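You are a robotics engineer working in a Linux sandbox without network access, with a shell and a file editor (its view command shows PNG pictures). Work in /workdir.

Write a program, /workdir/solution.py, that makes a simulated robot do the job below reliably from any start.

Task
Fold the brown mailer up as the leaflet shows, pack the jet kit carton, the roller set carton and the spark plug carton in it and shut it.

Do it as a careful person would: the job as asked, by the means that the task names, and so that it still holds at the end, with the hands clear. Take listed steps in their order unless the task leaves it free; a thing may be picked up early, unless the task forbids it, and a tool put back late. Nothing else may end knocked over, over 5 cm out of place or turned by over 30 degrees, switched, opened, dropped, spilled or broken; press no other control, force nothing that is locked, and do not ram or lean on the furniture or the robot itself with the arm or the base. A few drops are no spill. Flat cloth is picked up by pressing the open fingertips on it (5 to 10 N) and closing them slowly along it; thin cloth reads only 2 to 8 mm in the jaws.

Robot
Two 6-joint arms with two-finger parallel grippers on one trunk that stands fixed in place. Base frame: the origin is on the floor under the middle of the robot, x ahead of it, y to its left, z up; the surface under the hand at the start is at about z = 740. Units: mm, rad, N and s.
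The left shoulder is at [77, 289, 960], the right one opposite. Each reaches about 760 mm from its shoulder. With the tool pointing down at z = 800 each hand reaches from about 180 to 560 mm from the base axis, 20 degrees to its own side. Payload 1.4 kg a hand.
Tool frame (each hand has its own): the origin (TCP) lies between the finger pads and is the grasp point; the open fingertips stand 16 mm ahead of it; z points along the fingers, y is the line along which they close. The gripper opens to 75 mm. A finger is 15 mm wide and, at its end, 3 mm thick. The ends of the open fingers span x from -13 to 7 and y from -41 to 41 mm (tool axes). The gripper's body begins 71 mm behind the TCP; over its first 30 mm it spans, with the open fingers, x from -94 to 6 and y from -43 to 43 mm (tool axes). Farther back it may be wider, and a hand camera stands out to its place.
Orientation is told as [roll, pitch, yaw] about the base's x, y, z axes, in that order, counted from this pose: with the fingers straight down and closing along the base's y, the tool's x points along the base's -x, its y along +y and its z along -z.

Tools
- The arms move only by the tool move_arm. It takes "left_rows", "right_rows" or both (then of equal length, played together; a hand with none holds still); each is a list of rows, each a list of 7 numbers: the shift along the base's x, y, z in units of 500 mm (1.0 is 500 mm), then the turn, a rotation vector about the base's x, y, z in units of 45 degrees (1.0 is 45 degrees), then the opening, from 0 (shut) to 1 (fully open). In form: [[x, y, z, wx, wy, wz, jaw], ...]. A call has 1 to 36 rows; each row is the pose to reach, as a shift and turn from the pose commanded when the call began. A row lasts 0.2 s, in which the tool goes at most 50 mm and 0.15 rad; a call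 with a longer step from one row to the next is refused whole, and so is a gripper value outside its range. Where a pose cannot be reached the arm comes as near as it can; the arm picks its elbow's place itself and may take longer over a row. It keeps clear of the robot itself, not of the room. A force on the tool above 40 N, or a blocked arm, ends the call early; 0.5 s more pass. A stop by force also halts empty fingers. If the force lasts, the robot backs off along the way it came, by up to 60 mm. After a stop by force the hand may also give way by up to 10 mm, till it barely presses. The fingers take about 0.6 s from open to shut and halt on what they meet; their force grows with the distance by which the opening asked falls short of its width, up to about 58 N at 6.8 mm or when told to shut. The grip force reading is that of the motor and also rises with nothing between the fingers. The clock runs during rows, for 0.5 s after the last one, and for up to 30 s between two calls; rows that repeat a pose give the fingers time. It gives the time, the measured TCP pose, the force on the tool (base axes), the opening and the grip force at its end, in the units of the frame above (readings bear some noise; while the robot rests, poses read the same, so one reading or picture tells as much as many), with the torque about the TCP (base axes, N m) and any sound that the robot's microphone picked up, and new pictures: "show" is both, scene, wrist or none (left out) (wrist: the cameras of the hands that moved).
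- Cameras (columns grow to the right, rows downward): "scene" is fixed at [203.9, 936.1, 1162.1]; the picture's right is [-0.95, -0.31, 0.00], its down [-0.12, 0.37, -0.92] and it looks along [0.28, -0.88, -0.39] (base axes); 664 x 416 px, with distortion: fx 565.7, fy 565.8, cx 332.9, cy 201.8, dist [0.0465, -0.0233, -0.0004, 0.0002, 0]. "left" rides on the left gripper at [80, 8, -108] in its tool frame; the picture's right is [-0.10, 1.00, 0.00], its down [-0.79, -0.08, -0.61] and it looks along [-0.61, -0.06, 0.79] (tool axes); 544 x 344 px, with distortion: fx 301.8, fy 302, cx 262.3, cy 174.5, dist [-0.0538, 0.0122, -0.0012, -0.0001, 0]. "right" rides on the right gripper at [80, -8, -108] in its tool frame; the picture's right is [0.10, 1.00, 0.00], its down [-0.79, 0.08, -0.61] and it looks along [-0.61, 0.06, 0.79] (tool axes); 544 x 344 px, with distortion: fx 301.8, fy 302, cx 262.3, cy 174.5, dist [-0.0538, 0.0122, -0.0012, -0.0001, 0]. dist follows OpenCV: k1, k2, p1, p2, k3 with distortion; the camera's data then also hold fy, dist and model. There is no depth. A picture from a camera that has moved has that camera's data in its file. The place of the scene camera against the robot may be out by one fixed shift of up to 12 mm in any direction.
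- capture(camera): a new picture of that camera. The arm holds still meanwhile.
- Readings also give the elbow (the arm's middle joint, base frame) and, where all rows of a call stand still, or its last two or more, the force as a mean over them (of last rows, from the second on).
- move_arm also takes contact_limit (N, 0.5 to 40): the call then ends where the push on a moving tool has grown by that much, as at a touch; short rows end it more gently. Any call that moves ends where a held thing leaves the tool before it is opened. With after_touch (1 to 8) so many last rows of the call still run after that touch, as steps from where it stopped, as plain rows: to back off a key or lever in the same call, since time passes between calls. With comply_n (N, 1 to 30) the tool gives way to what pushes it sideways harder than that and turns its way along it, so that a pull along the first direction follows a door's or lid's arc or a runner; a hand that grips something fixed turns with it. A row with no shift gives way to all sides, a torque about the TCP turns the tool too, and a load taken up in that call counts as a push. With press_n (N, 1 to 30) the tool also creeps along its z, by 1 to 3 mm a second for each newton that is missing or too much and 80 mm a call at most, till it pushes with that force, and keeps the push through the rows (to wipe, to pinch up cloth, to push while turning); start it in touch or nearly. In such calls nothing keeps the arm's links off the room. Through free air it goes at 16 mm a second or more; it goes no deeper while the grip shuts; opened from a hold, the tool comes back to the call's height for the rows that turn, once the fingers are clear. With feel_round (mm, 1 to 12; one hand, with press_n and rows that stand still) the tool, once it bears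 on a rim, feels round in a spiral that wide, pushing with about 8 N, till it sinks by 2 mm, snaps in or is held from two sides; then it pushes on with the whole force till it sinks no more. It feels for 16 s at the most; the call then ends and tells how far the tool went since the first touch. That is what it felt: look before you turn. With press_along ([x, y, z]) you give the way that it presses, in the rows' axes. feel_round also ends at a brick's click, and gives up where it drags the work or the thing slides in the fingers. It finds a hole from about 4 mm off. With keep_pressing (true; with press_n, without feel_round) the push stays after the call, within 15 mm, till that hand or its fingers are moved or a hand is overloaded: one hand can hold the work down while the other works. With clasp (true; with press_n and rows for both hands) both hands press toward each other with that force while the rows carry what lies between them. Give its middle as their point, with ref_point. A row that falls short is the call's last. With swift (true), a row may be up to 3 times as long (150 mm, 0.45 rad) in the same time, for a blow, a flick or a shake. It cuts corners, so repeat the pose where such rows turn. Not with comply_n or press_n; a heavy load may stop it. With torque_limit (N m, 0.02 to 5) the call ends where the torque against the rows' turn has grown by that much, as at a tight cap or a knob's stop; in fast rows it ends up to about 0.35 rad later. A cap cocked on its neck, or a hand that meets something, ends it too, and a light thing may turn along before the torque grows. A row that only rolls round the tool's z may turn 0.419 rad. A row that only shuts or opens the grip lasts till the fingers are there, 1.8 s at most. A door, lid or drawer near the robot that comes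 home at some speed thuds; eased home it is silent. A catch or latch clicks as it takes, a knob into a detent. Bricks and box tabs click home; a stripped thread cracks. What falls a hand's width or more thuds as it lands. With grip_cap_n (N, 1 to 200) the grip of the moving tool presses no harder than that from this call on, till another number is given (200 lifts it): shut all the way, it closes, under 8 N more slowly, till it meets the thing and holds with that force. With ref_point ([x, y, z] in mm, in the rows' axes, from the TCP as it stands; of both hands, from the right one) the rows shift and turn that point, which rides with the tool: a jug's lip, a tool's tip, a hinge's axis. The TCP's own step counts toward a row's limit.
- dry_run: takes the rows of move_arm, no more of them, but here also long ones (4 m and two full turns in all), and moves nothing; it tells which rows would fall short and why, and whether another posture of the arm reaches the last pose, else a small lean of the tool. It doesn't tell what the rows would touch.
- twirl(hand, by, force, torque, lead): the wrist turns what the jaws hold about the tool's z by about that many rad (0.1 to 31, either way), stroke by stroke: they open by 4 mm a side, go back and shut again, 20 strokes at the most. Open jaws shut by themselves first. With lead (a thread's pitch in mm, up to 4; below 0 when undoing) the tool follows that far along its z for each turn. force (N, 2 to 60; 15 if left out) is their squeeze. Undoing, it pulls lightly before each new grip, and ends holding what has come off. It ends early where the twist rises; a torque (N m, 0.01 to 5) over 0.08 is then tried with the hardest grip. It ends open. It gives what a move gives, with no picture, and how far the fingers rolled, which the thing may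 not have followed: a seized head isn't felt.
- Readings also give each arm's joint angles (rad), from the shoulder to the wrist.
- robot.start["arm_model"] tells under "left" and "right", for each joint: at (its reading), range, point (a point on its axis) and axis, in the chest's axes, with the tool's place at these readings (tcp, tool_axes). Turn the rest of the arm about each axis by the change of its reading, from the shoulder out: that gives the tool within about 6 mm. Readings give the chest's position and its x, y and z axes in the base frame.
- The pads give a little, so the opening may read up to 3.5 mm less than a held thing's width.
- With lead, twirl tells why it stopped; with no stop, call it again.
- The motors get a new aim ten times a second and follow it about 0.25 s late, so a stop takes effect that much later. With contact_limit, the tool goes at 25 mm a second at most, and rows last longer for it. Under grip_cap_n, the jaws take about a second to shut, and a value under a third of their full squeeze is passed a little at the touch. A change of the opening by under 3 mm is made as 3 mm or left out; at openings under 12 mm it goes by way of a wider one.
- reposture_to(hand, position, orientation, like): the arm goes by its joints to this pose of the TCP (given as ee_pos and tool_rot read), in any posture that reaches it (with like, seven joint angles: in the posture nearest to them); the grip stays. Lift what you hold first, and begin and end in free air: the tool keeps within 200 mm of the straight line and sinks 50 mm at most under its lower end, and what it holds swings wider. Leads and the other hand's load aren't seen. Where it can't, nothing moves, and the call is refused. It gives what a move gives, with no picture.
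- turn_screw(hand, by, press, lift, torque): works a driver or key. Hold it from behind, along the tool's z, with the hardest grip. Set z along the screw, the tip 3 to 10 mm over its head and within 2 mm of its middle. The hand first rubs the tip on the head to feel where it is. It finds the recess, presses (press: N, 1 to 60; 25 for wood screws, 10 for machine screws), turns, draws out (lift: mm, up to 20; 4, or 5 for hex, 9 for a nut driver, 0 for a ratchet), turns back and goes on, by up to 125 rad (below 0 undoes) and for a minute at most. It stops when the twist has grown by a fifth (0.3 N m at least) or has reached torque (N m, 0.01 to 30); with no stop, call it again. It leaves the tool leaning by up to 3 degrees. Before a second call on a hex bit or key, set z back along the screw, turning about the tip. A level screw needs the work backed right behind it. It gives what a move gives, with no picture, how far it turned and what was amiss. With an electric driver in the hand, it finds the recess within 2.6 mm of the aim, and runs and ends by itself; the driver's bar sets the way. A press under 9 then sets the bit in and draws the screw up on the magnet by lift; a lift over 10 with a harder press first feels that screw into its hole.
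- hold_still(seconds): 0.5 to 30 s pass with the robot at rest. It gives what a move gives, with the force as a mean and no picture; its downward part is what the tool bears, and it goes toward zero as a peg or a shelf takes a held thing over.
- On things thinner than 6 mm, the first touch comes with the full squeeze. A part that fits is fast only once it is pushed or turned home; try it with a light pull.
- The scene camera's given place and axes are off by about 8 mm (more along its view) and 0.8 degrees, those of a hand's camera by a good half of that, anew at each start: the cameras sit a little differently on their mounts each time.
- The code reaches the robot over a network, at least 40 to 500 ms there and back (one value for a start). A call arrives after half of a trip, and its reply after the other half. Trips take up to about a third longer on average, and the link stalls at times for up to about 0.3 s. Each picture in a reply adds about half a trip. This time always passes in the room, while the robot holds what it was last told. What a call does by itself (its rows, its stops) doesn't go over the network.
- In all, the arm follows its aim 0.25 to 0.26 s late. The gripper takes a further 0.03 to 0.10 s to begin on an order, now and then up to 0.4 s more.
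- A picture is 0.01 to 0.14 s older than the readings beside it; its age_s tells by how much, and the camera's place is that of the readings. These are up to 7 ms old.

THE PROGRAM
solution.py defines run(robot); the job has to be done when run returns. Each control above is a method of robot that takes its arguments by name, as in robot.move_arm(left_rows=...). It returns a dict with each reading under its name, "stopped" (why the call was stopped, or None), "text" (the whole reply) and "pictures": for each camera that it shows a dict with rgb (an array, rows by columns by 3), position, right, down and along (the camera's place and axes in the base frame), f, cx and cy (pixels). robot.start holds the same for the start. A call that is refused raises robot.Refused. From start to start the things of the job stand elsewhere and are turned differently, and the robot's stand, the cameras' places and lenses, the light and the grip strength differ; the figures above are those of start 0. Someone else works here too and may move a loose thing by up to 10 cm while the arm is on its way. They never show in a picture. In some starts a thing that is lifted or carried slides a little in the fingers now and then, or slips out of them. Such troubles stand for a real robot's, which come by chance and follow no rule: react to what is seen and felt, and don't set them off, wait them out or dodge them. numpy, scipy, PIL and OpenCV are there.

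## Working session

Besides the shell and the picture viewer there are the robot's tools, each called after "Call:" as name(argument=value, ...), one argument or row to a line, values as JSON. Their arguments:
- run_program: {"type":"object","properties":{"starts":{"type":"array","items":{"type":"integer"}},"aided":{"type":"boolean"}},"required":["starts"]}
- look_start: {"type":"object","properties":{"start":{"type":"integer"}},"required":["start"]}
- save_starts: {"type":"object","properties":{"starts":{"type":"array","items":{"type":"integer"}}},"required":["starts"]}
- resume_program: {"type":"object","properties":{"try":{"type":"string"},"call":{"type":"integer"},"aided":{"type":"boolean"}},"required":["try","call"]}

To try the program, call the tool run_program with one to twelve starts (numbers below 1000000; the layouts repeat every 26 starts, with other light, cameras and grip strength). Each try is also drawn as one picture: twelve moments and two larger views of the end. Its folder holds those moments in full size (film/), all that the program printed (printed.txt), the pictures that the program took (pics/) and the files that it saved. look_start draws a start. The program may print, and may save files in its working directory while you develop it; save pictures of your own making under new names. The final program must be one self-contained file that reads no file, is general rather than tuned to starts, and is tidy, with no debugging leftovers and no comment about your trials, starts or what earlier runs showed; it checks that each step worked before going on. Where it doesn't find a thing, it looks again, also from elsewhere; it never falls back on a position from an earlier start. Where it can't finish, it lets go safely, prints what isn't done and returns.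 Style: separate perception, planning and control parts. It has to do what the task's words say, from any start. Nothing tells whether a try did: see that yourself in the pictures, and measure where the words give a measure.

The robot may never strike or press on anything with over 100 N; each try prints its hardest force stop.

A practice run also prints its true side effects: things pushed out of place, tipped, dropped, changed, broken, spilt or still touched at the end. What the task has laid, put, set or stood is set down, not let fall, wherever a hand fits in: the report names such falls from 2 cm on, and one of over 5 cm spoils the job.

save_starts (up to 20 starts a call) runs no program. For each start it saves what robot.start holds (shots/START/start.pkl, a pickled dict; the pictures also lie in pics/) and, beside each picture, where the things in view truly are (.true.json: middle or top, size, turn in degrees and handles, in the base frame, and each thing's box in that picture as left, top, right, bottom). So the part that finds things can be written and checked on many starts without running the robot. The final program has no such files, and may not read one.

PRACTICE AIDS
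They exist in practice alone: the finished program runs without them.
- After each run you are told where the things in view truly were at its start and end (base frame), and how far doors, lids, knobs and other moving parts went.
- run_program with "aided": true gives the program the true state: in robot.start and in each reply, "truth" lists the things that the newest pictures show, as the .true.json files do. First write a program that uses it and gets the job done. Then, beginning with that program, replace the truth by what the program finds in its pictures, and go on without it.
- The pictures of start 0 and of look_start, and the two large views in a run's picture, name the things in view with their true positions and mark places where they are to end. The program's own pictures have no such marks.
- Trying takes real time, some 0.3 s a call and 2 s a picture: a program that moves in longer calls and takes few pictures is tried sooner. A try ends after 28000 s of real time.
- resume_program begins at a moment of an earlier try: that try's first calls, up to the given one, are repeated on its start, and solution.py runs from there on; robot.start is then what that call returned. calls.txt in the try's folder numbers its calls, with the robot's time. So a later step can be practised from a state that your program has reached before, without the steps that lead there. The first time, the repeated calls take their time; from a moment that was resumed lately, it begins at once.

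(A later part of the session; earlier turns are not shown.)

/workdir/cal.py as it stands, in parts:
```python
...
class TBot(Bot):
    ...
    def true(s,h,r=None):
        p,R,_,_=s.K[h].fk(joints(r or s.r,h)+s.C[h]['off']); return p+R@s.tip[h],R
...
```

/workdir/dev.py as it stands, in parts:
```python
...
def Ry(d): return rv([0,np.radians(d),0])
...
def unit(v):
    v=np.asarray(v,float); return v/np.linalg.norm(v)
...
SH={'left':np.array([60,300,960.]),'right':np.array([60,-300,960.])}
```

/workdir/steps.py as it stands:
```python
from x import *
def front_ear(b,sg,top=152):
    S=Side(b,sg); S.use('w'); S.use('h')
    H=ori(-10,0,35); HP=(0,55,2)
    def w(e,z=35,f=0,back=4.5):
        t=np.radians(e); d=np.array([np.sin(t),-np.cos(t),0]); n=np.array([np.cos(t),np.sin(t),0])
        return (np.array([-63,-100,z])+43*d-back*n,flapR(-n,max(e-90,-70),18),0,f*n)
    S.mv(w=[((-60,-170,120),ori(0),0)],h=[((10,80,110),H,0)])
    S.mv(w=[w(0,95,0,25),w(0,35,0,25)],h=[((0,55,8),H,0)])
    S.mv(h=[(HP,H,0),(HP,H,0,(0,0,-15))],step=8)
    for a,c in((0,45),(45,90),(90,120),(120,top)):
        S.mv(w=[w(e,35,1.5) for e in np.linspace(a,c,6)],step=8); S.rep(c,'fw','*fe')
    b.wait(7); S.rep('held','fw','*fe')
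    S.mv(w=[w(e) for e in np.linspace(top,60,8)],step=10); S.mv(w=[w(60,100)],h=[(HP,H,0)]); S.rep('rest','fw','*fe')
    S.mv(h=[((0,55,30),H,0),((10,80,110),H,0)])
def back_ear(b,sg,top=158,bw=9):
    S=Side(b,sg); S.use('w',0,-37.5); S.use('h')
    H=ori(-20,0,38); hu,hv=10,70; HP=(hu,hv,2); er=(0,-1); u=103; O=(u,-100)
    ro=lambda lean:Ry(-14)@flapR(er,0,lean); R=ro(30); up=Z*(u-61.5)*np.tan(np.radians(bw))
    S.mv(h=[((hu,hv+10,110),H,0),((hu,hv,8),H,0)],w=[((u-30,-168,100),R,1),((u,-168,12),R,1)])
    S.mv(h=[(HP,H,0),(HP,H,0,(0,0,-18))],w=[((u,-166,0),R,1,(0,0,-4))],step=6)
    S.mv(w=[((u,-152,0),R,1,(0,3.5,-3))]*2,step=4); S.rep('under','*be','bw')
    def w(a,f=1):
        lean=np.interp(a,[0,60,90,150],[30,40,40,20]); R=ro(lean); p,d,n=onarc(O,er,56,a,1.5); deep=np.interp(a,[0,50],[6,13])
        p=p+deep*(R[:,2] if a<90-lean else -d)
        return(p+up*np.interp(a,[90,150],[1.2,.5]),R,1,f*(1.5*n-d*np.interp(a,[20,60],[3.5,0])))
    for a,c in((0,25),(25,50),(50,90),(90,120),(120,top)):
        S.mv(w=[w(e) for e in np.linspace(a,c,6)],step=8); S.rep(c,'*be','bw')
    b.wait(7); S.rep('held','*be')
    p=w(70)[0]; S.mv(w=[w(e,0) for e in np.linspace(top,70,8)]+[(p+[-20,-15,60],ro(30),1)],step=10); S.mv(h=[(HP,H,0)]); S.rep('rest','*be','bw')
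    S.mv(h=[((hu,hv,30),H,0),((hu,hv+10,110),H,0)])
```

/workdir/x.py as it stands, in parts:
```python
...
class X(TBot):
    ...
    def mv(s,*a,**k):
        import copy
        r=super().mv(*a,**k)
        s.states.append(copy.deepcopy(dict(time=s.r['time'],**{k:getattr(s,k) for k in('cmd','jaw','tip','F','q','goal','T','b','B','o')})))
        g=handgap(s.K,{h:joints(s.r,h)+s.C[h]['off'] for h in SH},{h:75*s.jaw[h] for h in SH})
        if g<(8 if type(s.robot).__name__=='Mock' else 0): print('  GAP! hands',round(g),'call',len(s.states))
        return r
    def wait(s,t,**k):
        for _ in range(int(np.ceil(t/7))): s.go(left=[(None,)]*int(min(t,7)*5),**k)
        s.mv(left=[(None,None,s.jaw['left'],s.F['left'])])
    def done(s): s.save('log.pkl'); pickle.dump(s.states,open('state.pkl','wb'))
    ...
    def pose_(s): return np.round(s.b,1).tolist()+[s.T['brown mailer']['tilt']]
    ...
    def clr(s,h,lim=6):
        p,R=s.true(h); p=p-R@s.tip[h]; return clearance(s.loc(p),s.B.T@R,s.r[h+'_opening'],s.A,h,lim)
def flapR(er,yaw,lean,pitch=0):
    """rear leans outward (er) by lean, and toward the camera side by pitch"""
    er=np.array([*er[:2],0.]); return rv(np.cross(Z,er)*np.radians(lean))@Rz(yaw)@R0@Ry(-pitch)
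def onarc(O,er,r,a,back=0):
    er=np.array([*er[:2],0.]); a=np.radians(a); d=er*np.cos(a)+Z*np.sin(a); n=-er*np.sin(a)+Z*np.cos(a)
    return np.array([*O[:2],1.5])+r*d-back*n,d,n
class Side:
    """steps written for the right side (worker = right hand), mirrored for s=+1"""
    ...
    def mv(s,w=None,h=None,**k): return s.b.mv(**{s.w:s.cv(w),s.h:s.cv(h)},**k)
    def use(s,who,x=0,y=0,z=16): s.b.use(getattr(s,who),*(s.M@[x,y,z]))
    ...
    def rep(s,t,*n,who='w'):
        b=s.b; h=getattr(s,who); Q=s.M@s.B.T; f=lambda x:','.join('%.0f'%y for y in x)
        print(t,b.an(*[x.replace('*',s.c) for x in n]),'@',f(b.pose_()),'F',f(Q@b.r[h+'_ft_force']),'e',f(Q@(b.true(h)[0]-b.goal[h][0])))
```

```bash
cd /workdir
python3 - <<'E'
s=open('steps.py').read()
s=s.replace("def front_ear",'''def front_wall(b,sg=-1):
    S=Side(b,sg); S.use('w',0,37.5); S.use('h')
    v=-60; H=ori(-25,0,38); hu,hv=92,v+50; HP=(hu,hv,2); N=-20; er=(-1,0); ro=lambda l:flapR(er,90,l)
    S.mv(h=[((hu,hv+40,70),H,0)],w=[((-130,-150,110),ori(45),1)])
    S.mv(h=[((hu,hv,8),H,0)],w=[((-141,v-40,60),ro(4),1),((-141,v,60),ro(4),1)])
    S.mv(h=[(HP,H,0),(HP,H,0,(0,0,N))],step=8)
    for lean,co,deep,top,push in((3.5,-.4,0,23,6),(15,.25,7,44,4.5)):
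        R=ro(lean)
        S.mv(w=[((-143,v,30),R,1),((-141,v,9),R,1)]); S.mv(w=[((-139,v,-1),R,1,(0,0,-6))],step=8)
        def w(a,f=1):
            p,d,n=onarc((61.5,v),er,191,a+deep*.3,2.5); t=a+min(a/2,7); return(p-deep*Z,ro(lean+co*t),1,f*push*np.array([np.cos(np.radians(t)),0,-np.sin(np.radians(t))]))
        S.mv(h=[(HP,H,0,(3-push,0,N))],w=[((-131,v,-1),R,1,(push,0,-6))]*2+[w(0)]*3,step=4)
        S.mv(w=[w(a) for a in np.arange(0,top+.1,1.)],step=4); S.rep('lift','bw','fw'); b.wait(4)
        low=max(top*.3,4); x=w(low,0)
        S.mv(w=[w(a) for a in np.arange(top,top*.65,-2)]+[x,(x[0]+[-22,0,0],R,1)],step=8); S.mv(h=[(HP,H,0,(0,0,N))]); S.rep('rest','bw','fw')
    R=ro(25)
    S.mv(h=[(HP,H,0),((hu,hv,45),H,0)],w=[((-140,v,30),R,1),((-125,v,6),R,1),((-110,v,4),R,1),((-110,v,-1),R,1,(1,0,-4))],step=10); S.rep('free','bw')
    H=ori(-20,5,34); hu,hv=28,20; HP=(hu,hv,2)
    S.mv(h=[((hu,hv,45),H,0),((hu,hv,20),H,0)]); S.mv(h=[(HP,H,0),(HP,H,0,(0,0,-22))],step=4); S.rep('pressed','bw','fw')
    def w(a,jaw,f=1):
        lean=np.interp(a,[110,130],[25,20]); R=ro(lean); p,d,n=onarc((-61.5,v),er,72,a,1.5)
        return(p+17*(R[:,2] if a<90-lean else -d),R,jaw,f*(4*n-d*np.interp(a,[30,70],[3,0])))
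    S.mv(w=[w(a,1) for a in np.arange(25,91,5)],step=8); R=ro(18)
    S.mv(w=[((-130,v,45),R,1),((-130,v,80),R,1)],step=15); S.use('w',0,-3)
    S.mv(w=[((-125,v,80),R,0)]*2+[((-120,v,40),R,0)],step=15); S.rep('half','fw')
    S.mv(w=[w(a,0) for a in np.arange(55,151,5)],step=8); p,R,_,n=w(148,0,.25)
    S.mv(w=[(p,R,0,16*unit(n-Z))]*3); b.wait(7); S.rep('over','fw','rfe')
    S.mv(w=[w(a,0,0) for a in(140,120,100,70)]+[((-90,v,110),R,0)],step=10); S.mv(h=[(HP,H,0)]); S.rep('rest','fw','rfe','bw')
    S.mv(h=[((hu,hv,30),H,0),((hu,hv+50,110),H,0)])
def front_ear''')
s=s.replace("""    H=ori(-10,0,35); HP=(0,55,2)
""","""    def g(a,jaw,r=50,F=(0,0,0)):
        p,d,n=onarc((-61.5,62),(-1,0),r,a); return(p+[0,(r-50)*.4,0],Ry(a-90)@ori(-90,0,22),jaw,F)
""").replace("h=[((10,80,110),H,0)])\n    S.mv(w=[w(0,95,0,25),w(0,35,0,25)],h=[((0,55,8),H,0)])\n    S.mv(h=[(HP,H,0),(HP,H,0,(0,0,-15))],step=8)",
"h=[g(87,.5,115)])\n    S.mv(w=[w(0,95,0,30),w(0,35,0,30)],h=[g(87,.5)],step=20)\n    S.mv(h=[g(87,0)]*4+[g(83,0,50,(0,0,-4))],step=8); S.rep('grip','fw',who='h'); print(b.r[S.h+'_opening'])")
s=s.replace("""S.mv(w=[w(60,100)],h=[(HP,H,0)]); S.rep('rest','fw','*fe')
    S.mv(h=[((0,55,30),H,0),((10,80,110),H,0)])""","""S.mv(w=[w(60,100)],h=[g(92,0)]); S.rep('rest','fw','*fe')
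    S.mv(h=[g(90,.5)]*3+[g(90,.5,115)],step=20); S.rep('free','fw')""")
s=s.replace("bw=9):\n    S=Side(b,sg);","bw=15):\n    S=Side(b,sg);")
s=s.replace("((hu,hv,8),H,0)],w=[((u-30,-168,100)","((hu,hv,25),H,0)],w=[((u-30,-168,100)")
open('steps.py','w').write(s)
E
cat > solution.py <<'E'
import sys; sys.path.insert(0,'/workdir')
from steps import *
def run(robot):
    b=X(robot,6)
    front_wall(b)
    for sg in(1,-1): back_ear(b,sg)
    for sg in(-1,1): front_ear(b,sg)
    b.mv(left=[(None,)],show='scene')
    b.done()
E
python3 mock.py 014_start6 10
```

```text
mock ok 84 calls
```

Call:
resume_program(
  try="runs/014_start6",
  call=10,
  aided=true,
)

```text
start 6: the program ran to its end; ended at 252 s after 84 calls; force stops 0; side effects: none; picture: runs/039_start6/film.png
truly, at the start (base frame, mm): brown mailer middle [373.0, 85.0, 741.0], turned -98.0 degrees; jet kit carton middle [424.0, 412.0, 748.0], turned 46.0 degrees; brown mailer inside top [377.0, 85.0, 743.0], turned -98.0 degrees; roller set carton middle [499.0, -298.0, 749.0], turned 95.0 degrees; spark plug carton middle [353.0, -313.0, 750.0], turned 102.0 degrees; brown mailer right inner wall middle [344.0, -132.0, 741.0], turned to 0.0 degrees (shut 90.0, open 0.0); brown mailer front wall middle [276.0, 98.0, 741.0], turned to 0.0 degrees (shut 90.0, open 0.0); brown mailer right wall top middle [349.0, -93.0, 741.0], turned to 0.0 degrees (shut 90.0, open 0.0); brown mailer right outer wall middle [355.0, -53.0, 741.0], turned to 0.0 degrees (shut 90.0, open 0.0); brown mailer right front ear middle [260.0, -28.0, 741.0], turned to -0.0 degrees (shut 90.0, open 0.0); brown mailer left front ear middle [295.0, 225.0, 741.0], turned to -0.0 degrees (shut 90.0,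 open 0.0); brown mailer left outer wall middle [392.0, 224.0, 741.0], turned to 0.0 degrees (shut 90.0, open 0.0); brown mailer right back ear middle [452.0, -54.0, 741.0], turned to 0.0 degrees (shut 90.0, open 0.0); brown mailer back wall middle [471.0, 72.0, 741.0], turned to -0.0 degrees (shut 90.0, open 0.0); brown mailer left wall top middle [397.0, 264.0, 741.0], turned to 0.0 degrees (shut 90.0, open 0.0); brown mailer left back ear middle [486.0, 199.0, 741.0], turned to 0.0 degrees (shut 90.0, open 0.0)
truly, at the end (base frame, mm): brown mailer middle [395.0, 29.0, 756.0], turned -85.0 degrees; jet kit carton middle [424.0, 412.0, 748.0], turned 46.0 degrees; brown mailer inside top [399.0, 30.0, 756.0], turned -85.0 degrees; roller set carton middle [499.0, -298.0, 749.0], turned 95.0 degrees; spark plug carton middle [353.0, -313.0, 750.0], turned 102.0 degrees; brown mailer left front ear middle [356.0, 132.0, 803.0], turned to 78.1 degrees (shut 90.0, open 0.0); brown mailer right front ear middle [374.0, -76.0, 803.0], turned to 82.9 degrees (shut 90.0, open 0.0); brown mailer left outer wall middle [384.0, 169.0, 756.0], turned to 0.8 degrees (shut 90.0, open 0.0); brown mailer front wall middle [338.0, 25.0, 806.0], turned to 80.6 degrees (shut 90.0, open 0.0); brown mailer left wall top middle [381.0, 209.0, 757.0], turned to 0.0 degrees (shut 90.0, open 0.0); brown mailer left inner wall middle [377.0, 248.0, 757.0], turned to -0.0 degrees (shut 90.0, open 0.0); brown mailer right outer wall middle [407.0, -110.0, 756.0], turned to 0.3 degrees (shut 90.0, open 0.0); brown mailer left back ear middle [482.0, 137.0, 769.0], turned to 90.1 degrees (shut 90.0, open 0.0); brown mailer right wall top middle [410.0, -150.0, 756.0], turned to 0.1 degrees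 (shut 90.0, open 0.0); brown mailer right inner wall middle [414.0, -189.0, 756.0], turned to -0.0 degrees (shut 90.0, open 0.0); brown mailer right back ear middle [501.0, -90.0, 742.0], turned to 1.3 degrees (shut 90.0, open 0.0)
truly, parts that move: brown mailer right inner wall turns from 90 (shut) to 0 (open) degrees: 0 at the start, 0 to 0 on the way, -0 at the end; brown mailer front wall turns from 90 (shut) to 0 (open) degrees: 0 at the start, 0 to 146.3 on the way, 80.6 at the end; brown mailer right wall top turns from 90 (shut) to 0 (open) degrees: 0 at the start, 0 to 0.1 on the way, 0.1 at the end; brown mailer right outer wall turns from 90 (shut) to 0 (open) degrees: 0 at the start, 0 to 2.7 on the way, 0.3 at the end; brown mailer right front ear turns from 90 (shut) to 0 (open) degrees: -0 at the start, -27 to 140.4 on the way, 82.9 at the end; brown mailer left front ear turns from 90 (shut) to 0 (open) degrees: -0 at the start, -27 to 132.4 on the way, 78.1 at the end; brown mailer left outer wall turns from 90 (shut) to 0 (open) degrees: 0 at the start, 0 to 2.7 on the way, 0.8 at the end; brown mailer right back ear turns from 90 (shut) to 0 (open) degrees: 0 at the start, -0.2 to 1.6 on the way, 1.3 at the end
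lift bw19 fw7 @ 397,32,5,19 F -7,-2,1 e 1,1,-2
rest bw5 fw1 @ 394,31,5,5 F 2,1,0 e -1,-1,2
lift bw40 fw5 @ 408,33,5,40 F -0,1,-2 e -2,1,-8
rest bw16 fw1 @ 395,31,5,16 F -0,-2,1 e -0,-0,4
free bw16 @ 395,31,5,15 F -1,1,2 e -3,0,0
pressed bw16 fw23 @ 393,31,5,0 F 0,0,0 e -3,-0,0
half fw40 @ 393,31,5,0 F 1,1,-0 e -1,3,6
over fw146 rfe-27 @ 393,31,5,0 F 0,1,11 e 19,5,8
rest fw87 rfe-12 bw16 @ 393,31,5,2 F 1,1,0 e -2,0,1
under lbe-0 bw16 @ 393,31,5,0 F -3,-2,1 e -5,3,2
25 lbe27 bw16 @ 395,30,4,0 F 0,-2,-2 e -9,5,-2
50 lbe50 bw16 @ 395,30,4,0 F -0,-0,-2 e -6,2,0
90 lbe84 bw15 @ 395,30,4,0 F -2,-2,0 e -5,0,1
120 lbe112 bw13 @ 395,30,4,0 F -2,-2,0 e -1,1,4
158 lbe152 bw12 @ 395,30,4,0 F -3,-2,2 e 3,2,7
held lbe152 @ 395,30,4,0 F -0,-0,1 e 3,2,7
rest lbe90 bw12 @ 395,31,4,0 F 2,0,-0 e 1,-1,1
under rbe-0 bw8 @ 397,30,5,8 F -4,-5,3 e -6,-1,-0
25 rbe0 bw8 @ 399,30,6,8 F -5,-0,0 e -5,20,6
50 rbe0 bw8 @ 399,30,6,8 F 2,0,-1 e -3,9,4
90 rbe0 bw8 @ 399,30,6,8 F -6,-1,1 e -3,8,7
120 rbe0 bw8 @ 399,30,6,7 F 2,1,-0 e -2,7,5
158 rbe0 bw8 @ 399,30,6,7 F -0,-1,1 e -3,2,2
held rbe0 @ 399,30,6,7 F 1,-0,1 e -3,2,2
rest rbe0 bw10 @ 400,31,5,10 F 0,0,-1 e -3,1,-1
grip fw81 @ 391,35,5,3 F 2,-2,-0 e -6,5,-4
2.1
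45 fw81 rfe43 @ 395,39,6,3 F -3,-1,0 e 0,4,6
90 fw81 rfe82 @ 394,40,6,3 F -4,-2,0 e -0,3,5
120 fw82 rfe108 @ 393,41,6,3 F -2,-2,-0 e -1,3,5
152 fw83 rfe140 @ 391,40,6,3 F -5,-3,0 e -4,4,5
held fw83 rfe140 @ 391,40,6,3 F -1,-1,1 e -4,3,5
rest fw83 rfe83 @ 399,29,5,9 F -0,0,-2 e -2,2,2
free fw83 @ 399,29,5,12 F -1,-0,-0 e -2,2,2
grip fw80 @ 387,22,4,5 F -3,2,1 e -8,3,-5
2.1
45 fw80 lfe43 @ 392,18,3,4 F -3,-1,0 e 3,1,5
90 fw81 lfe77 @ 391,17,3,4 F -4,-1,-1 e 2,1,5
120 fw82 lfe101 @ 388,15,3,3 F -4,-3,-0 e 2,2,5
152 fw83 lfe132 @ 386,15,4,3 F -2,-2,-0 e -2,2,6
held fw83 lfe132 @ 386,15,4,3 F -0,-2,1 e -2,2,6
rest fw81 lfe78 @ 395,29,5,11 F 1,1,-1 e -1,0,1
free fw81 @ 395,29,5,13 F 1,0,-0 e -1,0,1
```

```bash
cd /workdir
python3 - <<'E'
s=open('x.py').read()
s=s.replace("f(Q@(b.true(h)[0]-b.goal[h][0])))\n","f(Q@(b.true(h)[0]-b.goal[h][0])),*[f'{k[0]}:{n}{d[0]}/{d[1]}' for k in SH for n,d in b.clr(k,3).items() if d[1]>22 and b.pose_()[3]<3])\n")
open('x.py','w').write(s)
s=open('steps.py').read()
s=s.replace("H=ori(-20,0,38); hu,hv=10,70","H=ori(-30,0,36); hu,hv=-15,45")
s=s.replace("""S.mv(h=[((hu,hv+10,110),H,0),((hu,hv,25),H,0)],w=[((u-30,-168,100),R,1),((u,-168,12),R,1)])
    S.mv(h=[(HP,H,0),(HP,H,0,(0,0,-18))],w=[((u,-166,0),R,1,(0,0,-4))],step=6)""","""S.mv(h=[((hu+15,hv,120),H,0),((hu+8,hv,30),H,0)],w=[((u-60,-190,130),R,1),((u,-172,12),R,1)])
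    S.mv(h=[(HP,H,0),(HP,H,0,(0,0,-18))],step=6); S.mv(w=[((u,-166,0),R,1,(0,0,-4))],step=6)""")
s+='''def back_wall(b,sg=1,bw=12):
    S=Side(b,sg); S.use('w'); S.use('h')
    H=ori(-30,0,36); hu,hv=5,10; HP=(hu,hv,2)
    def g(a,jaw,out=0,F=(0,0,0)):
        t=np.radians(a); r,s=36,32; R=ori(0,-np.interp(a,[10,90],[8,40]),0)
        return(np.array([61.5+r*np.cos(t)-s*np.sin(t),-100,1.5+r*np.sin(t)+s*np.cos(t)])-out*R[:,2],R,jaw,F)
    S.mv(h=[((hu,hv+30,120),H,0),((hu+5,hv,30),H,0)],w=[((40,-110,130),ori(0,-15),.5),g(bw,.5,50)])
    S.mv(h=[(HP,H,0),(HP,H,0,(0,0,-20))],step=6)
    S.mv(w=[g(bw,.5)],step=15); S.mv(w=[g(bw,0)]*6,grip_cap_n=14); print(b.r[S.w+'_opening'],b.r[S.w+'_grip_force'])
    for a0,a1 in((bw,40),(40,65),(65,90)):
        S.mv(w=[g(a,0,0,6*np.array([-np.sin(np.radians(a+42)),0,np.cos(np.radians(a+42))])) for a in np.linspace(a0,a1,8)],step=6); S.rep(a1,'bw','*be')
    S.mv(w=[g(90,0,0,(-2,0,-10))]*5,grip_cap_n=45); S.rep('down','bw','*be')
    S.mv(h=[(HP,H,0),((hu-10,hv,30),H,0),((hu-40,hv+30,110),H,0)],w=[g(90,0,0,(0,0,-12))],step=15,show='both'); S.rep('alone','bw','lbe','rbe','fw','l')
    return g
'''
open('steps.py','w').write(s)
E
cat > solution.py <<'E'
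import sys; sys.path.insert(0,'/workdir')
from steps import *
def run(robot):
    b=X(robot,6,'039_start6'); S=Side(b,-1); S.use('w'); S.use('h')
    H=ori(-30,0,36); hu,hv=10,30; HP=(hu,hv,2); R=flapR((-1,0),90,10)
    S.mv(h=[((0,90,130),H,0)],w=[((-80,-70,130),R,.3)])
    S.mv(h=[((hu+8,hv,30),H,0)]); S.mv(h=[(HP,H,0),(HP,H,0,(0,0,-18))],step=6); S.rep('flat','fw')
    S.mv(w=[((-68,-50,100),R,.5),((-66,-50,62),R,.5)],step=15)
    for u,f in((-36,4),(-94,-1),(-36,7)):
        S.mv(w=[((u,-50,62),R,.5,(f,0,0))],step=6); b.wait(5); S.rep(u,'fw'); S.mv(w=[((-66,-50,62),R,.5)],step=6); S.rep('free','fw')
    S.mv(w=[((-70,-60,130),R,.5)])
    back_ear(b,-1,163,12)
    back_wall(b)
    b.done()
E
python3 mock.py 039_start6 94
```

```text
mock ok 40 calls
```

```bash
cd /workdir && ls && cat solution.py
```

```text
__pycache__
cal.py
dev.py
film.py
geo.py
mock.py
pics
plot.py
runs
shots
solution.py
start0
steps.py
tmp
vis.py
x.py
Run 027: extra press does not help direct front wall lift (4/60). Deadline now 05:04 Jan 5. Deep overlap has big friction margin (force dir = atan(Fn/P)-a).
Run 029: single-finger holder has no torsion capacity: push must point AT the holder, else blank turns. Real push = nominal - ~2.5N joint friction. mock.py now takes real call numbers.
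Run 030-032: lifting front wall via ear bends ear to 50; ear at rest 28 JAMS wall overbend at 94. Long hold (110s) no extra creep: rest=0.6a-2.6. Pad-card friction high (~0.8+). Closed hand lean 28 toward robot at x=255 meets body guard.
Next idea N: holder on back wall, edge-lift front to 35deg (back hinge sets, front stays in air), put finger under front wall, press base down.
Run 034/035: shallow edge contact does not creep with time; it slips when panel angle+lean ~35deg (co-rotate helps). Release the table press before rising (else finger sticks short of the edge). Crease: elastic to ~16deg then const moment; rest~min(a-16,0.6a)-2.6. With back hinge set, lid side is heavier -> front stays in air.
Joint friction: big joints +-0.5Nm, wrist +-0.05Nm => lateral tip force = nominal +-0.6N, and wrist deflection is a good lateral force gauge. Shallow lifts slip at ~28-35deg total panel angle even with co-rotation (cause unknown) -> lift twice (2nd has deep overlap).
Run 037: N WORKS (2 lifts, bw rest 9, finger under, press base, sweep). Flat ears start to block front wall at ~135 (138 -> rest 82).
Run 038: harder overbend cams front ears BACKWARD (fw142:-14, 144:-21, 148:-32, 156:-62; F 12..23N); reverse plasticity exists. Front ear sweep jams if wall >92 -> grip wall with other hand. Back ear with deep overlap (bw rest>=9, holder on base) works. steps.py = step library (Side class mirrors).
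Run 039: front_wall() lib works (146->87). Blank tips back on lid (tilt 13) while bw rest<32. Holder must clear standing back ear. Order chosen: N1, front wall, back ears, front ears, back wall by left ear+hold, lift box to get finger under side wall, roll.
import sys; sys.path.insert(0,'/workdir')
from steps import *
def run(robot):
    b=X(robot,6,'039_start6'); S=Side(b,-1); S.use('w'); S.use('h')
    H=ori(-30,0,36); hu,hv=10,30; HP=(hu,hv,2); R=flapR((-1,0),90,10)
    S.mv(h=[((0,90,130),H,0)],w=[((-80,-70,130),R,.3)])
    S.mv(h=[((hu+8,hv,30),H,0)]); S.mv(h=[(HP,H,0),(HP,H,0,(0,0,-18))],step=6); S.rep('flat','fw')
    S.mv(w=[((-68,-50,100),R,.5),((-66,-50,62),R,.5)],step=15)
    for u,f in((-36,4),(-94,-1),(-36,7)):
        S.mv(w=[((u,-50,62),R,.5,(f,0,0))],step=6); b.wait(5); S.rep(u,'fw'); S.mv(w=[((-66,-50,62),R,.5)],step=6); S.rep('free','fw')
    S.mv(w=[((-70,-60,130),R,.5)])
    back_ear(b,-1,163,12)
    back_wall(b)
    b.done()
```

```bash
cd /workdir && cat steps.py && cat x.py
```

```text
from x import *
def front_wall(b,sg=-1):
    S=Side(b,sg); S.use('w',0,37.5); S.use('h')
    v=-60; H=ori(-25,0,38); hu,hv=92,v+50; HP=(hu,hv,2); N=-20; er=(-1,0); ro=lambda l:flapR(er,90,l)
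    S.mv(h=[((hu,hv+40,70),H,0)],w=[((-130,-150,110),ori(45),1)])
    S.mv(h=[((hu,hv,8),H,0)],w=[((-141,v-40,60),ro(4),1),((-141,v,60),ro(4),1)])
    S.mv(h=[(HP,H,0),(HP,H,0,(0,0,N))],step=8)
    for lean,co,deep,top,push in((3.5,-.4,0,23,6),(15,.25,7,44,4.5)):
        R=ro(lean)
        S.mv(w=[((-143,v,30),R,1),((-141,v,9),R,1)]); S.mv(w=[((-139,v,-1),R,1,(0,0,-6))],step=8)
        def w(a,f=1):
            p,d,n=onarc((61.5,v),er,191,a+deep*.3,2.5); t=a+min(a/2,7); return(p-deep*Z,ro(lean+co*t),1,f*push*np.array([np.cos(np.radians(t)),0,-np.sin(np.radians(t))]))
        S.mv(h=[(HP,H,0,(3-push,0,N))],w=[((-131,v,-1),R,1,(push,0,-6))]*2+[w(0)]*3,step=4)
        S.mv(w=[w(a) for a in np.arange(0,top+.1,1.)],step=4); S.rep('lift','bw','fw'); b.wait(4)
        low=max(top*.3,4); x=w(low,0)
        S.mv(w=[w(a) for a in np.arange(top,top*.65,-2)]+[x,(x[0]+[-22,0,0],R,1)],step=8); S.mv(h=[(HP,H,0,(0,0,N))]); S.rep('rest','bw','fw')
    R=ro(25)
    S.mv(h=[(HP,H,0),((hu,hv,45),H,0)],w=[((-140,v,30),R,1),((-125,v,6),R,1),((-110,v,4),R,1),((-110,v,-1),R,1,(1,0,-4))],step=10); S.rep('free','bw')
    H=ori(-20,5,34); hu,hv=28,20; HP=(hu,hv,2)
    S.mv(h=[((hu,hv,45),H,0),((hu,hv,20),H,0)]); S.mv(h=[(HP,H,0),(HP,H,0,(0,0,-22))],step=4); S.rep('pressed','bw','fw')
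    def w(a,jaw,f=1):
        lean=np.interp(a,[110,130],[25,20]); R=ro(lean); p,d,n=onarc((-61.5,v),er,72,a,1.5)
        return(p+17*(R[:,2] if a<90-lean else -d),R,jaw,f*(4*n-d*np.interp(a,[30,70],[3,0])))
    S.mv(w=[w(a,1) for a in np.arange(25,91,5)],step=8); R=ro(18)
    S.mv(w=[((-130,v,45),R,1),((-130,v,80),R,1)],step=15); S.use('w',0,-3)
    S.mv(w=[((-125,v,80),R,0)]*2+[((-120,v,40),R,0)],step=15); S.rep('half','fw')
    S.mv(w=[w(a,0) for a in np.arange(55,151,5)],step=8); p,R,_,n=w(148,0,.25)
    S.mv(w=[(p,R,0,16*unit(n-Z))]*3); b.wait(7); S.rep('over','fw','rfe')
    S.mv(w=[w(a,0,0) for a in(140,120,100,70)]+[((-90,v,110),R,0)],step=10); S.mv(h=[(HP,H,0)]); S.rep('rest','fw','rfe','bw')
    S.mv(h=[((hu,hv,30),H,0),((hu,hv+50,110),H,0)])
def front_ear(b,sg,top=152):
    S=Side(b,sg); S.use('w'); S.use('h')
    def g(a,jaw,r=50,F=(0,0,0)):
        p,d,n=onarc((-61.5,62),(-1,0),r,a); return(p+[0,(r-50)*.4,0],Ry(a-90)@ori(-90,0,22),jaw,F)
    def w(e,z=35,f=0,back=4.5):
        t=np.radians(e); d=np.array([np.sin(t),-np.cos(t),0]); n=np.array([np.cos(t),np.sin(t),0])
        return (np.array([-63,-100,z])+43*d-back*n,flapR(-n,max(e-90,-70),18),0,f*n)
    S.mv(w=[((-60,-170,120),ori(0),0)],h=[g(87,.5,115)])
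    S.mv(w=[w(0,95,0,30),w(0,35,0,30)],h=[g(87,.5)],step=20)
    S.mv(h=[g(87,0)]*4+[g(83,0,50,(0,0,-4))],step=8); S.rep('grip','fw',who='h'); print(b.r[S.h+'_opening'])
    for a,c in((0,45),(45,90),(90,120),(120,top)):
        S.mv(w=[w(e,35,1.5) for e in np.linspace(a,c,6)],step=8); S.rep(c,'fw','*fe')
    b.wait(7); S.rep('held','fw','*fe')
    S.mv(w=[w(e) for e in np.linspace(top,60,8)],step=10); S.mv(w=[w(60,100)],h=[g(92,0)]); S.rep('rest','fw','*fe')
    S.mv(h=[g(90,.5)]*3+[g(90,.5,115)],step=20); S.rep('free','fw')
def back_ear(b,sg,top=158,bw=15):
    S=Side(b,sg); S.use('w',0,-37.5); S.use('h')
    H=ori(-30,0,36); hu,hv=-15,45; HP=(hu,hv,2); er=(0,-1); u=103; O=(u,-100)
    ro=lambda lean:Ry(-14)@flapR(er,0,lean); R=ro(30); up=Z*(u-61.5)*np.tan(np.radians(bw))
    S.mv(h=[((hu+15,hv,120),H,0),((hu+8,hv,30),H,0)],w=[((u-60,-190,130),R,1),((u,-172,12),R,1)])
    S.mv(h=[(HP,H,0),(HP,H,0,(0,0,-18))],step=6); S.mv(w=[((u,-166,0),R,1,(0,0,-4))],step=6)
    S.mv(w=[((u,-152,0),R,1,(0,3.5,-3))]*2,step=4); S.rep('under','*be','bw')
    def w(a,f=1):
        lean=np.interp(a,[0,60,90,150],[30,40,40,20]); R=ro(lean); p,d,n=onarc(O,er,56,a,1.5); deep=np.interp(a,[0,50],[6,13])
        p=p+deep*(R[:,2] if a<90-lean else -d)
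        return(p+up*np.interp(a,[90,150],[1.2,.5]),R,1,f*(1.5*n-d*np.interp(a,[20,60],[3.5,0])))
    for a,c in((0,25),(25,50),(50,90),(90,120),(120,top)):
        S.mv(w=[w(e) for e in np.linspace(a,c,6)],step=8); S.rep(c,'*be','bw')
    b.wait(7); S.rep('held','*be')
    p=w(70)[0]; S.mv(w=[w(e,0) for e in np.linspace(top,70,8)]+[(p+[-20,-15,60],ro(30),1)],step=10); S.mv(h=[(HP,H,0)]); S.rep('rest','*be','bw')
    S.mv(h=[((hu,hv,30),H,0),((hu,hv+10,110),H,0)])
def back_wall(b,sg=1,bw=12):
    S=Side(b,sg); S.use('w'); S.use('h')
    H=ori(-30,0,36); hu,hv=5,10; HP=(hu,hv,2)
    def g(a,jaw,out=0,F=(0,0,0)):
        t=np.radians(a); r,s=36,32; R=ori(0,-np.interp(a,[10,90],[8,40]),0)
        return(np.array([61.5+r*np.cos(t)-s*np.sin(t),-100,1.5+r*np.sin(t)+s*np.cos(t)])-out*R[:,2],R,jaw,F)
    S.mv(h=[((hu,hv+30,120),H,0),((hu+5,hv,30),H,0)],w=[((40,-110,130),ori(0,-15),.5),g(bw,.5,50)])
    S.mv(h=[(HP,H,0),(HP,H,0,(0,0,-20))],step=6)
    S.mv(w=[g(bw,.5)],step=15); S.mv(w=[g(bw,0)]*6,grip_cap_n=14); print(b.r[S.w+'_opening'],b.r[S.w+'_grip_force'])
    for a0,a1 in((bw,40),(40,65),(65,90)):
        S.mv(w=[g(a,0,0,6*np.array([-np.sin(np.radians(a+42)),0,np.cos(np.radians(a+42))])) for a in np.linspace(a0,a1,8)],step=6); S.rep(a1,'bw','*be')
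    S.mv(w=[g(90,0,0,(-2,0,-10))]*5,grip_cap_n=45); S.rep('down','bw','*be')
    S.mv(h=[(HP,H,0),((hu-10,hv,30),H,0),((hu-40,hv+30,110),H,0)],w=[g(90,0,0,(0,0,-12))],step=15,show='both'); S.rep('alone','bw','lbe','rbe','fw','l')
    return g
"""dev experiment layer"""
from geo import *
Z=np.array([0,0,1.])
class X(TBot):
    def __init__(s,robot,n,resume=None):
        super().__init__(robot,n); s.A={}; s.states=[]; s.worst=99
        if resume:
            S=pickle.load(open(f'/workdir/runs/{resume}/state.pkl','rb'))
            st=[x for x in S if abs(x['time']-s.r['time'])<.6]
            st=min(st,key=lambda x:abs(x['time']-s.r['time']))
            for k in('cmd','jaw','tip','F','q','goal','T','b','B','o'): setattr(s,k,st[k])
        s.see()
    def see(s):
        super().see()
        s.A={''.join(w[0] for w in n.split()):t['now'] for n,t in s.T.items() if 'now' in t}
    def mv(s,*a,**k):
        import copy
        r=super().mv(*a,**k)
        s.states.append(copy.deepcopy(dict(time=s.r['time'],**{k:getattr(s,k) for k in('cmd','jaw','tip','F','q','goal','T','b','B','o')})))
        g=handgap(s.K,{h:joints(s.r,h)+s.C[h]['off'] for h in SH},{h:75*s.jaw[h] for h in SH})
        if g<(8 if type(s.robot).__name__=='Mock' else 0): print('  GAP! hands',round(g),'call',len(s.states))
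        return r
    def wait(s,t,**k):
        for _ in range(int(np.ceil(t/7))): s.go(left=[(None,)]*int(min(t,7)*5),**k)
        s.mv(left=[(None,None,s.jaw['left'],s.F['left'])])
    def done(s): s.save('log.pkl'); pickle.dump(s.states,open('state.pkl','wb'))
    def an(s,*n): return ' '.join(f"{k}{s.A.get(k,np.nan):.0f}" for k in n)
    def pose_(s): return np.round(s.b,1).tolist()+[s.T['brown mailer']['tilt']]
    def wp(s,p,R,jaw,F=(0,0,0)): return (s.W(p),s.B@R,jaw,s.B@np.array(F,float))
    def clr(s,h,lim=6):
        p,R=s.true(h); p=p-R@s.tip[h]; return clearance(s.loc(p),s.B.T@R,s.r[h+'_opening'],s.A,h,lim)
def flapR(er,yaw,lean,pitch=0):
    """rear leans outward (er) by lean, and toward the camera side by pitch"""
    er=np.array([*er[:2],0.]); return rv(np.cross(Z,er)*np.radians(lean))@Rz(yaw)@R0@Ry(-pitch)
def onarc(O,er,r,a,back=0):
    er=np.array([*er[:2],0.]); a=np.radians(a); d=er*np.cos(a)+Z*np.sin(a); n=-er*np.sin(a)+Z*np.cos(a)
    return np.array([*O[:2],1.5])+r*d-back*n,d,n
class Side:
    """steps written for the right side (worker = right hand), mirrored for s=+1"""
    def __init__(s,b,sg):
        s.b=b; s.M=np.diag([1.,-sg,1]); s.w,s.h=('right','left') if sg<0 else('left','right'); s.c=s.w[0]; s.freeze()
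    def freeze(s): s.B,s.o=s.b.B,s.b.o
    def cv(s,W): return W and [(s.o+s.B@s.M@np.array(w[0],float),s.B@s.M@w[1]@s.M,w[2],s.B@s.M@np.array(w[3] if len(w)>3 else(0,0,0),float)) for w in W]
    def mv(s,w=None,h=None,**k): return s.b.mv(**{s.w:s.cv(w),s.h:s.cv(h)},**k)
    def use(s,who,x=0,y=0,z=16): s.b.use(getattr(s,who),*(s.M@[x,y,z]))
    def at(s,who='w'): return s.M@s.B.T@(s.b.true(getattr(s,who))[0]-s.o)
    def rep(s,t,*n,who='w'):
        b=s.b; h=getattr(s,who); Q=s.M@s.B.T; f=lambda x:','.join('%.0f'%y for y in x)
        print(t,b.an(*[x.replace('*',s.c) for x in n]),'@',f(b.pose_()),'F',f(Q@b.r[h+'_ft_force']),'e',f(Q@(b.true(h)[0]-b.goal[h][0])),*[f'{k[0]}:{n}{d[0]}/{d[1]}' for k in SH for n,d in b.clr(k,3).items() if d[1]>22 and b.pose_()[3]<3])
```

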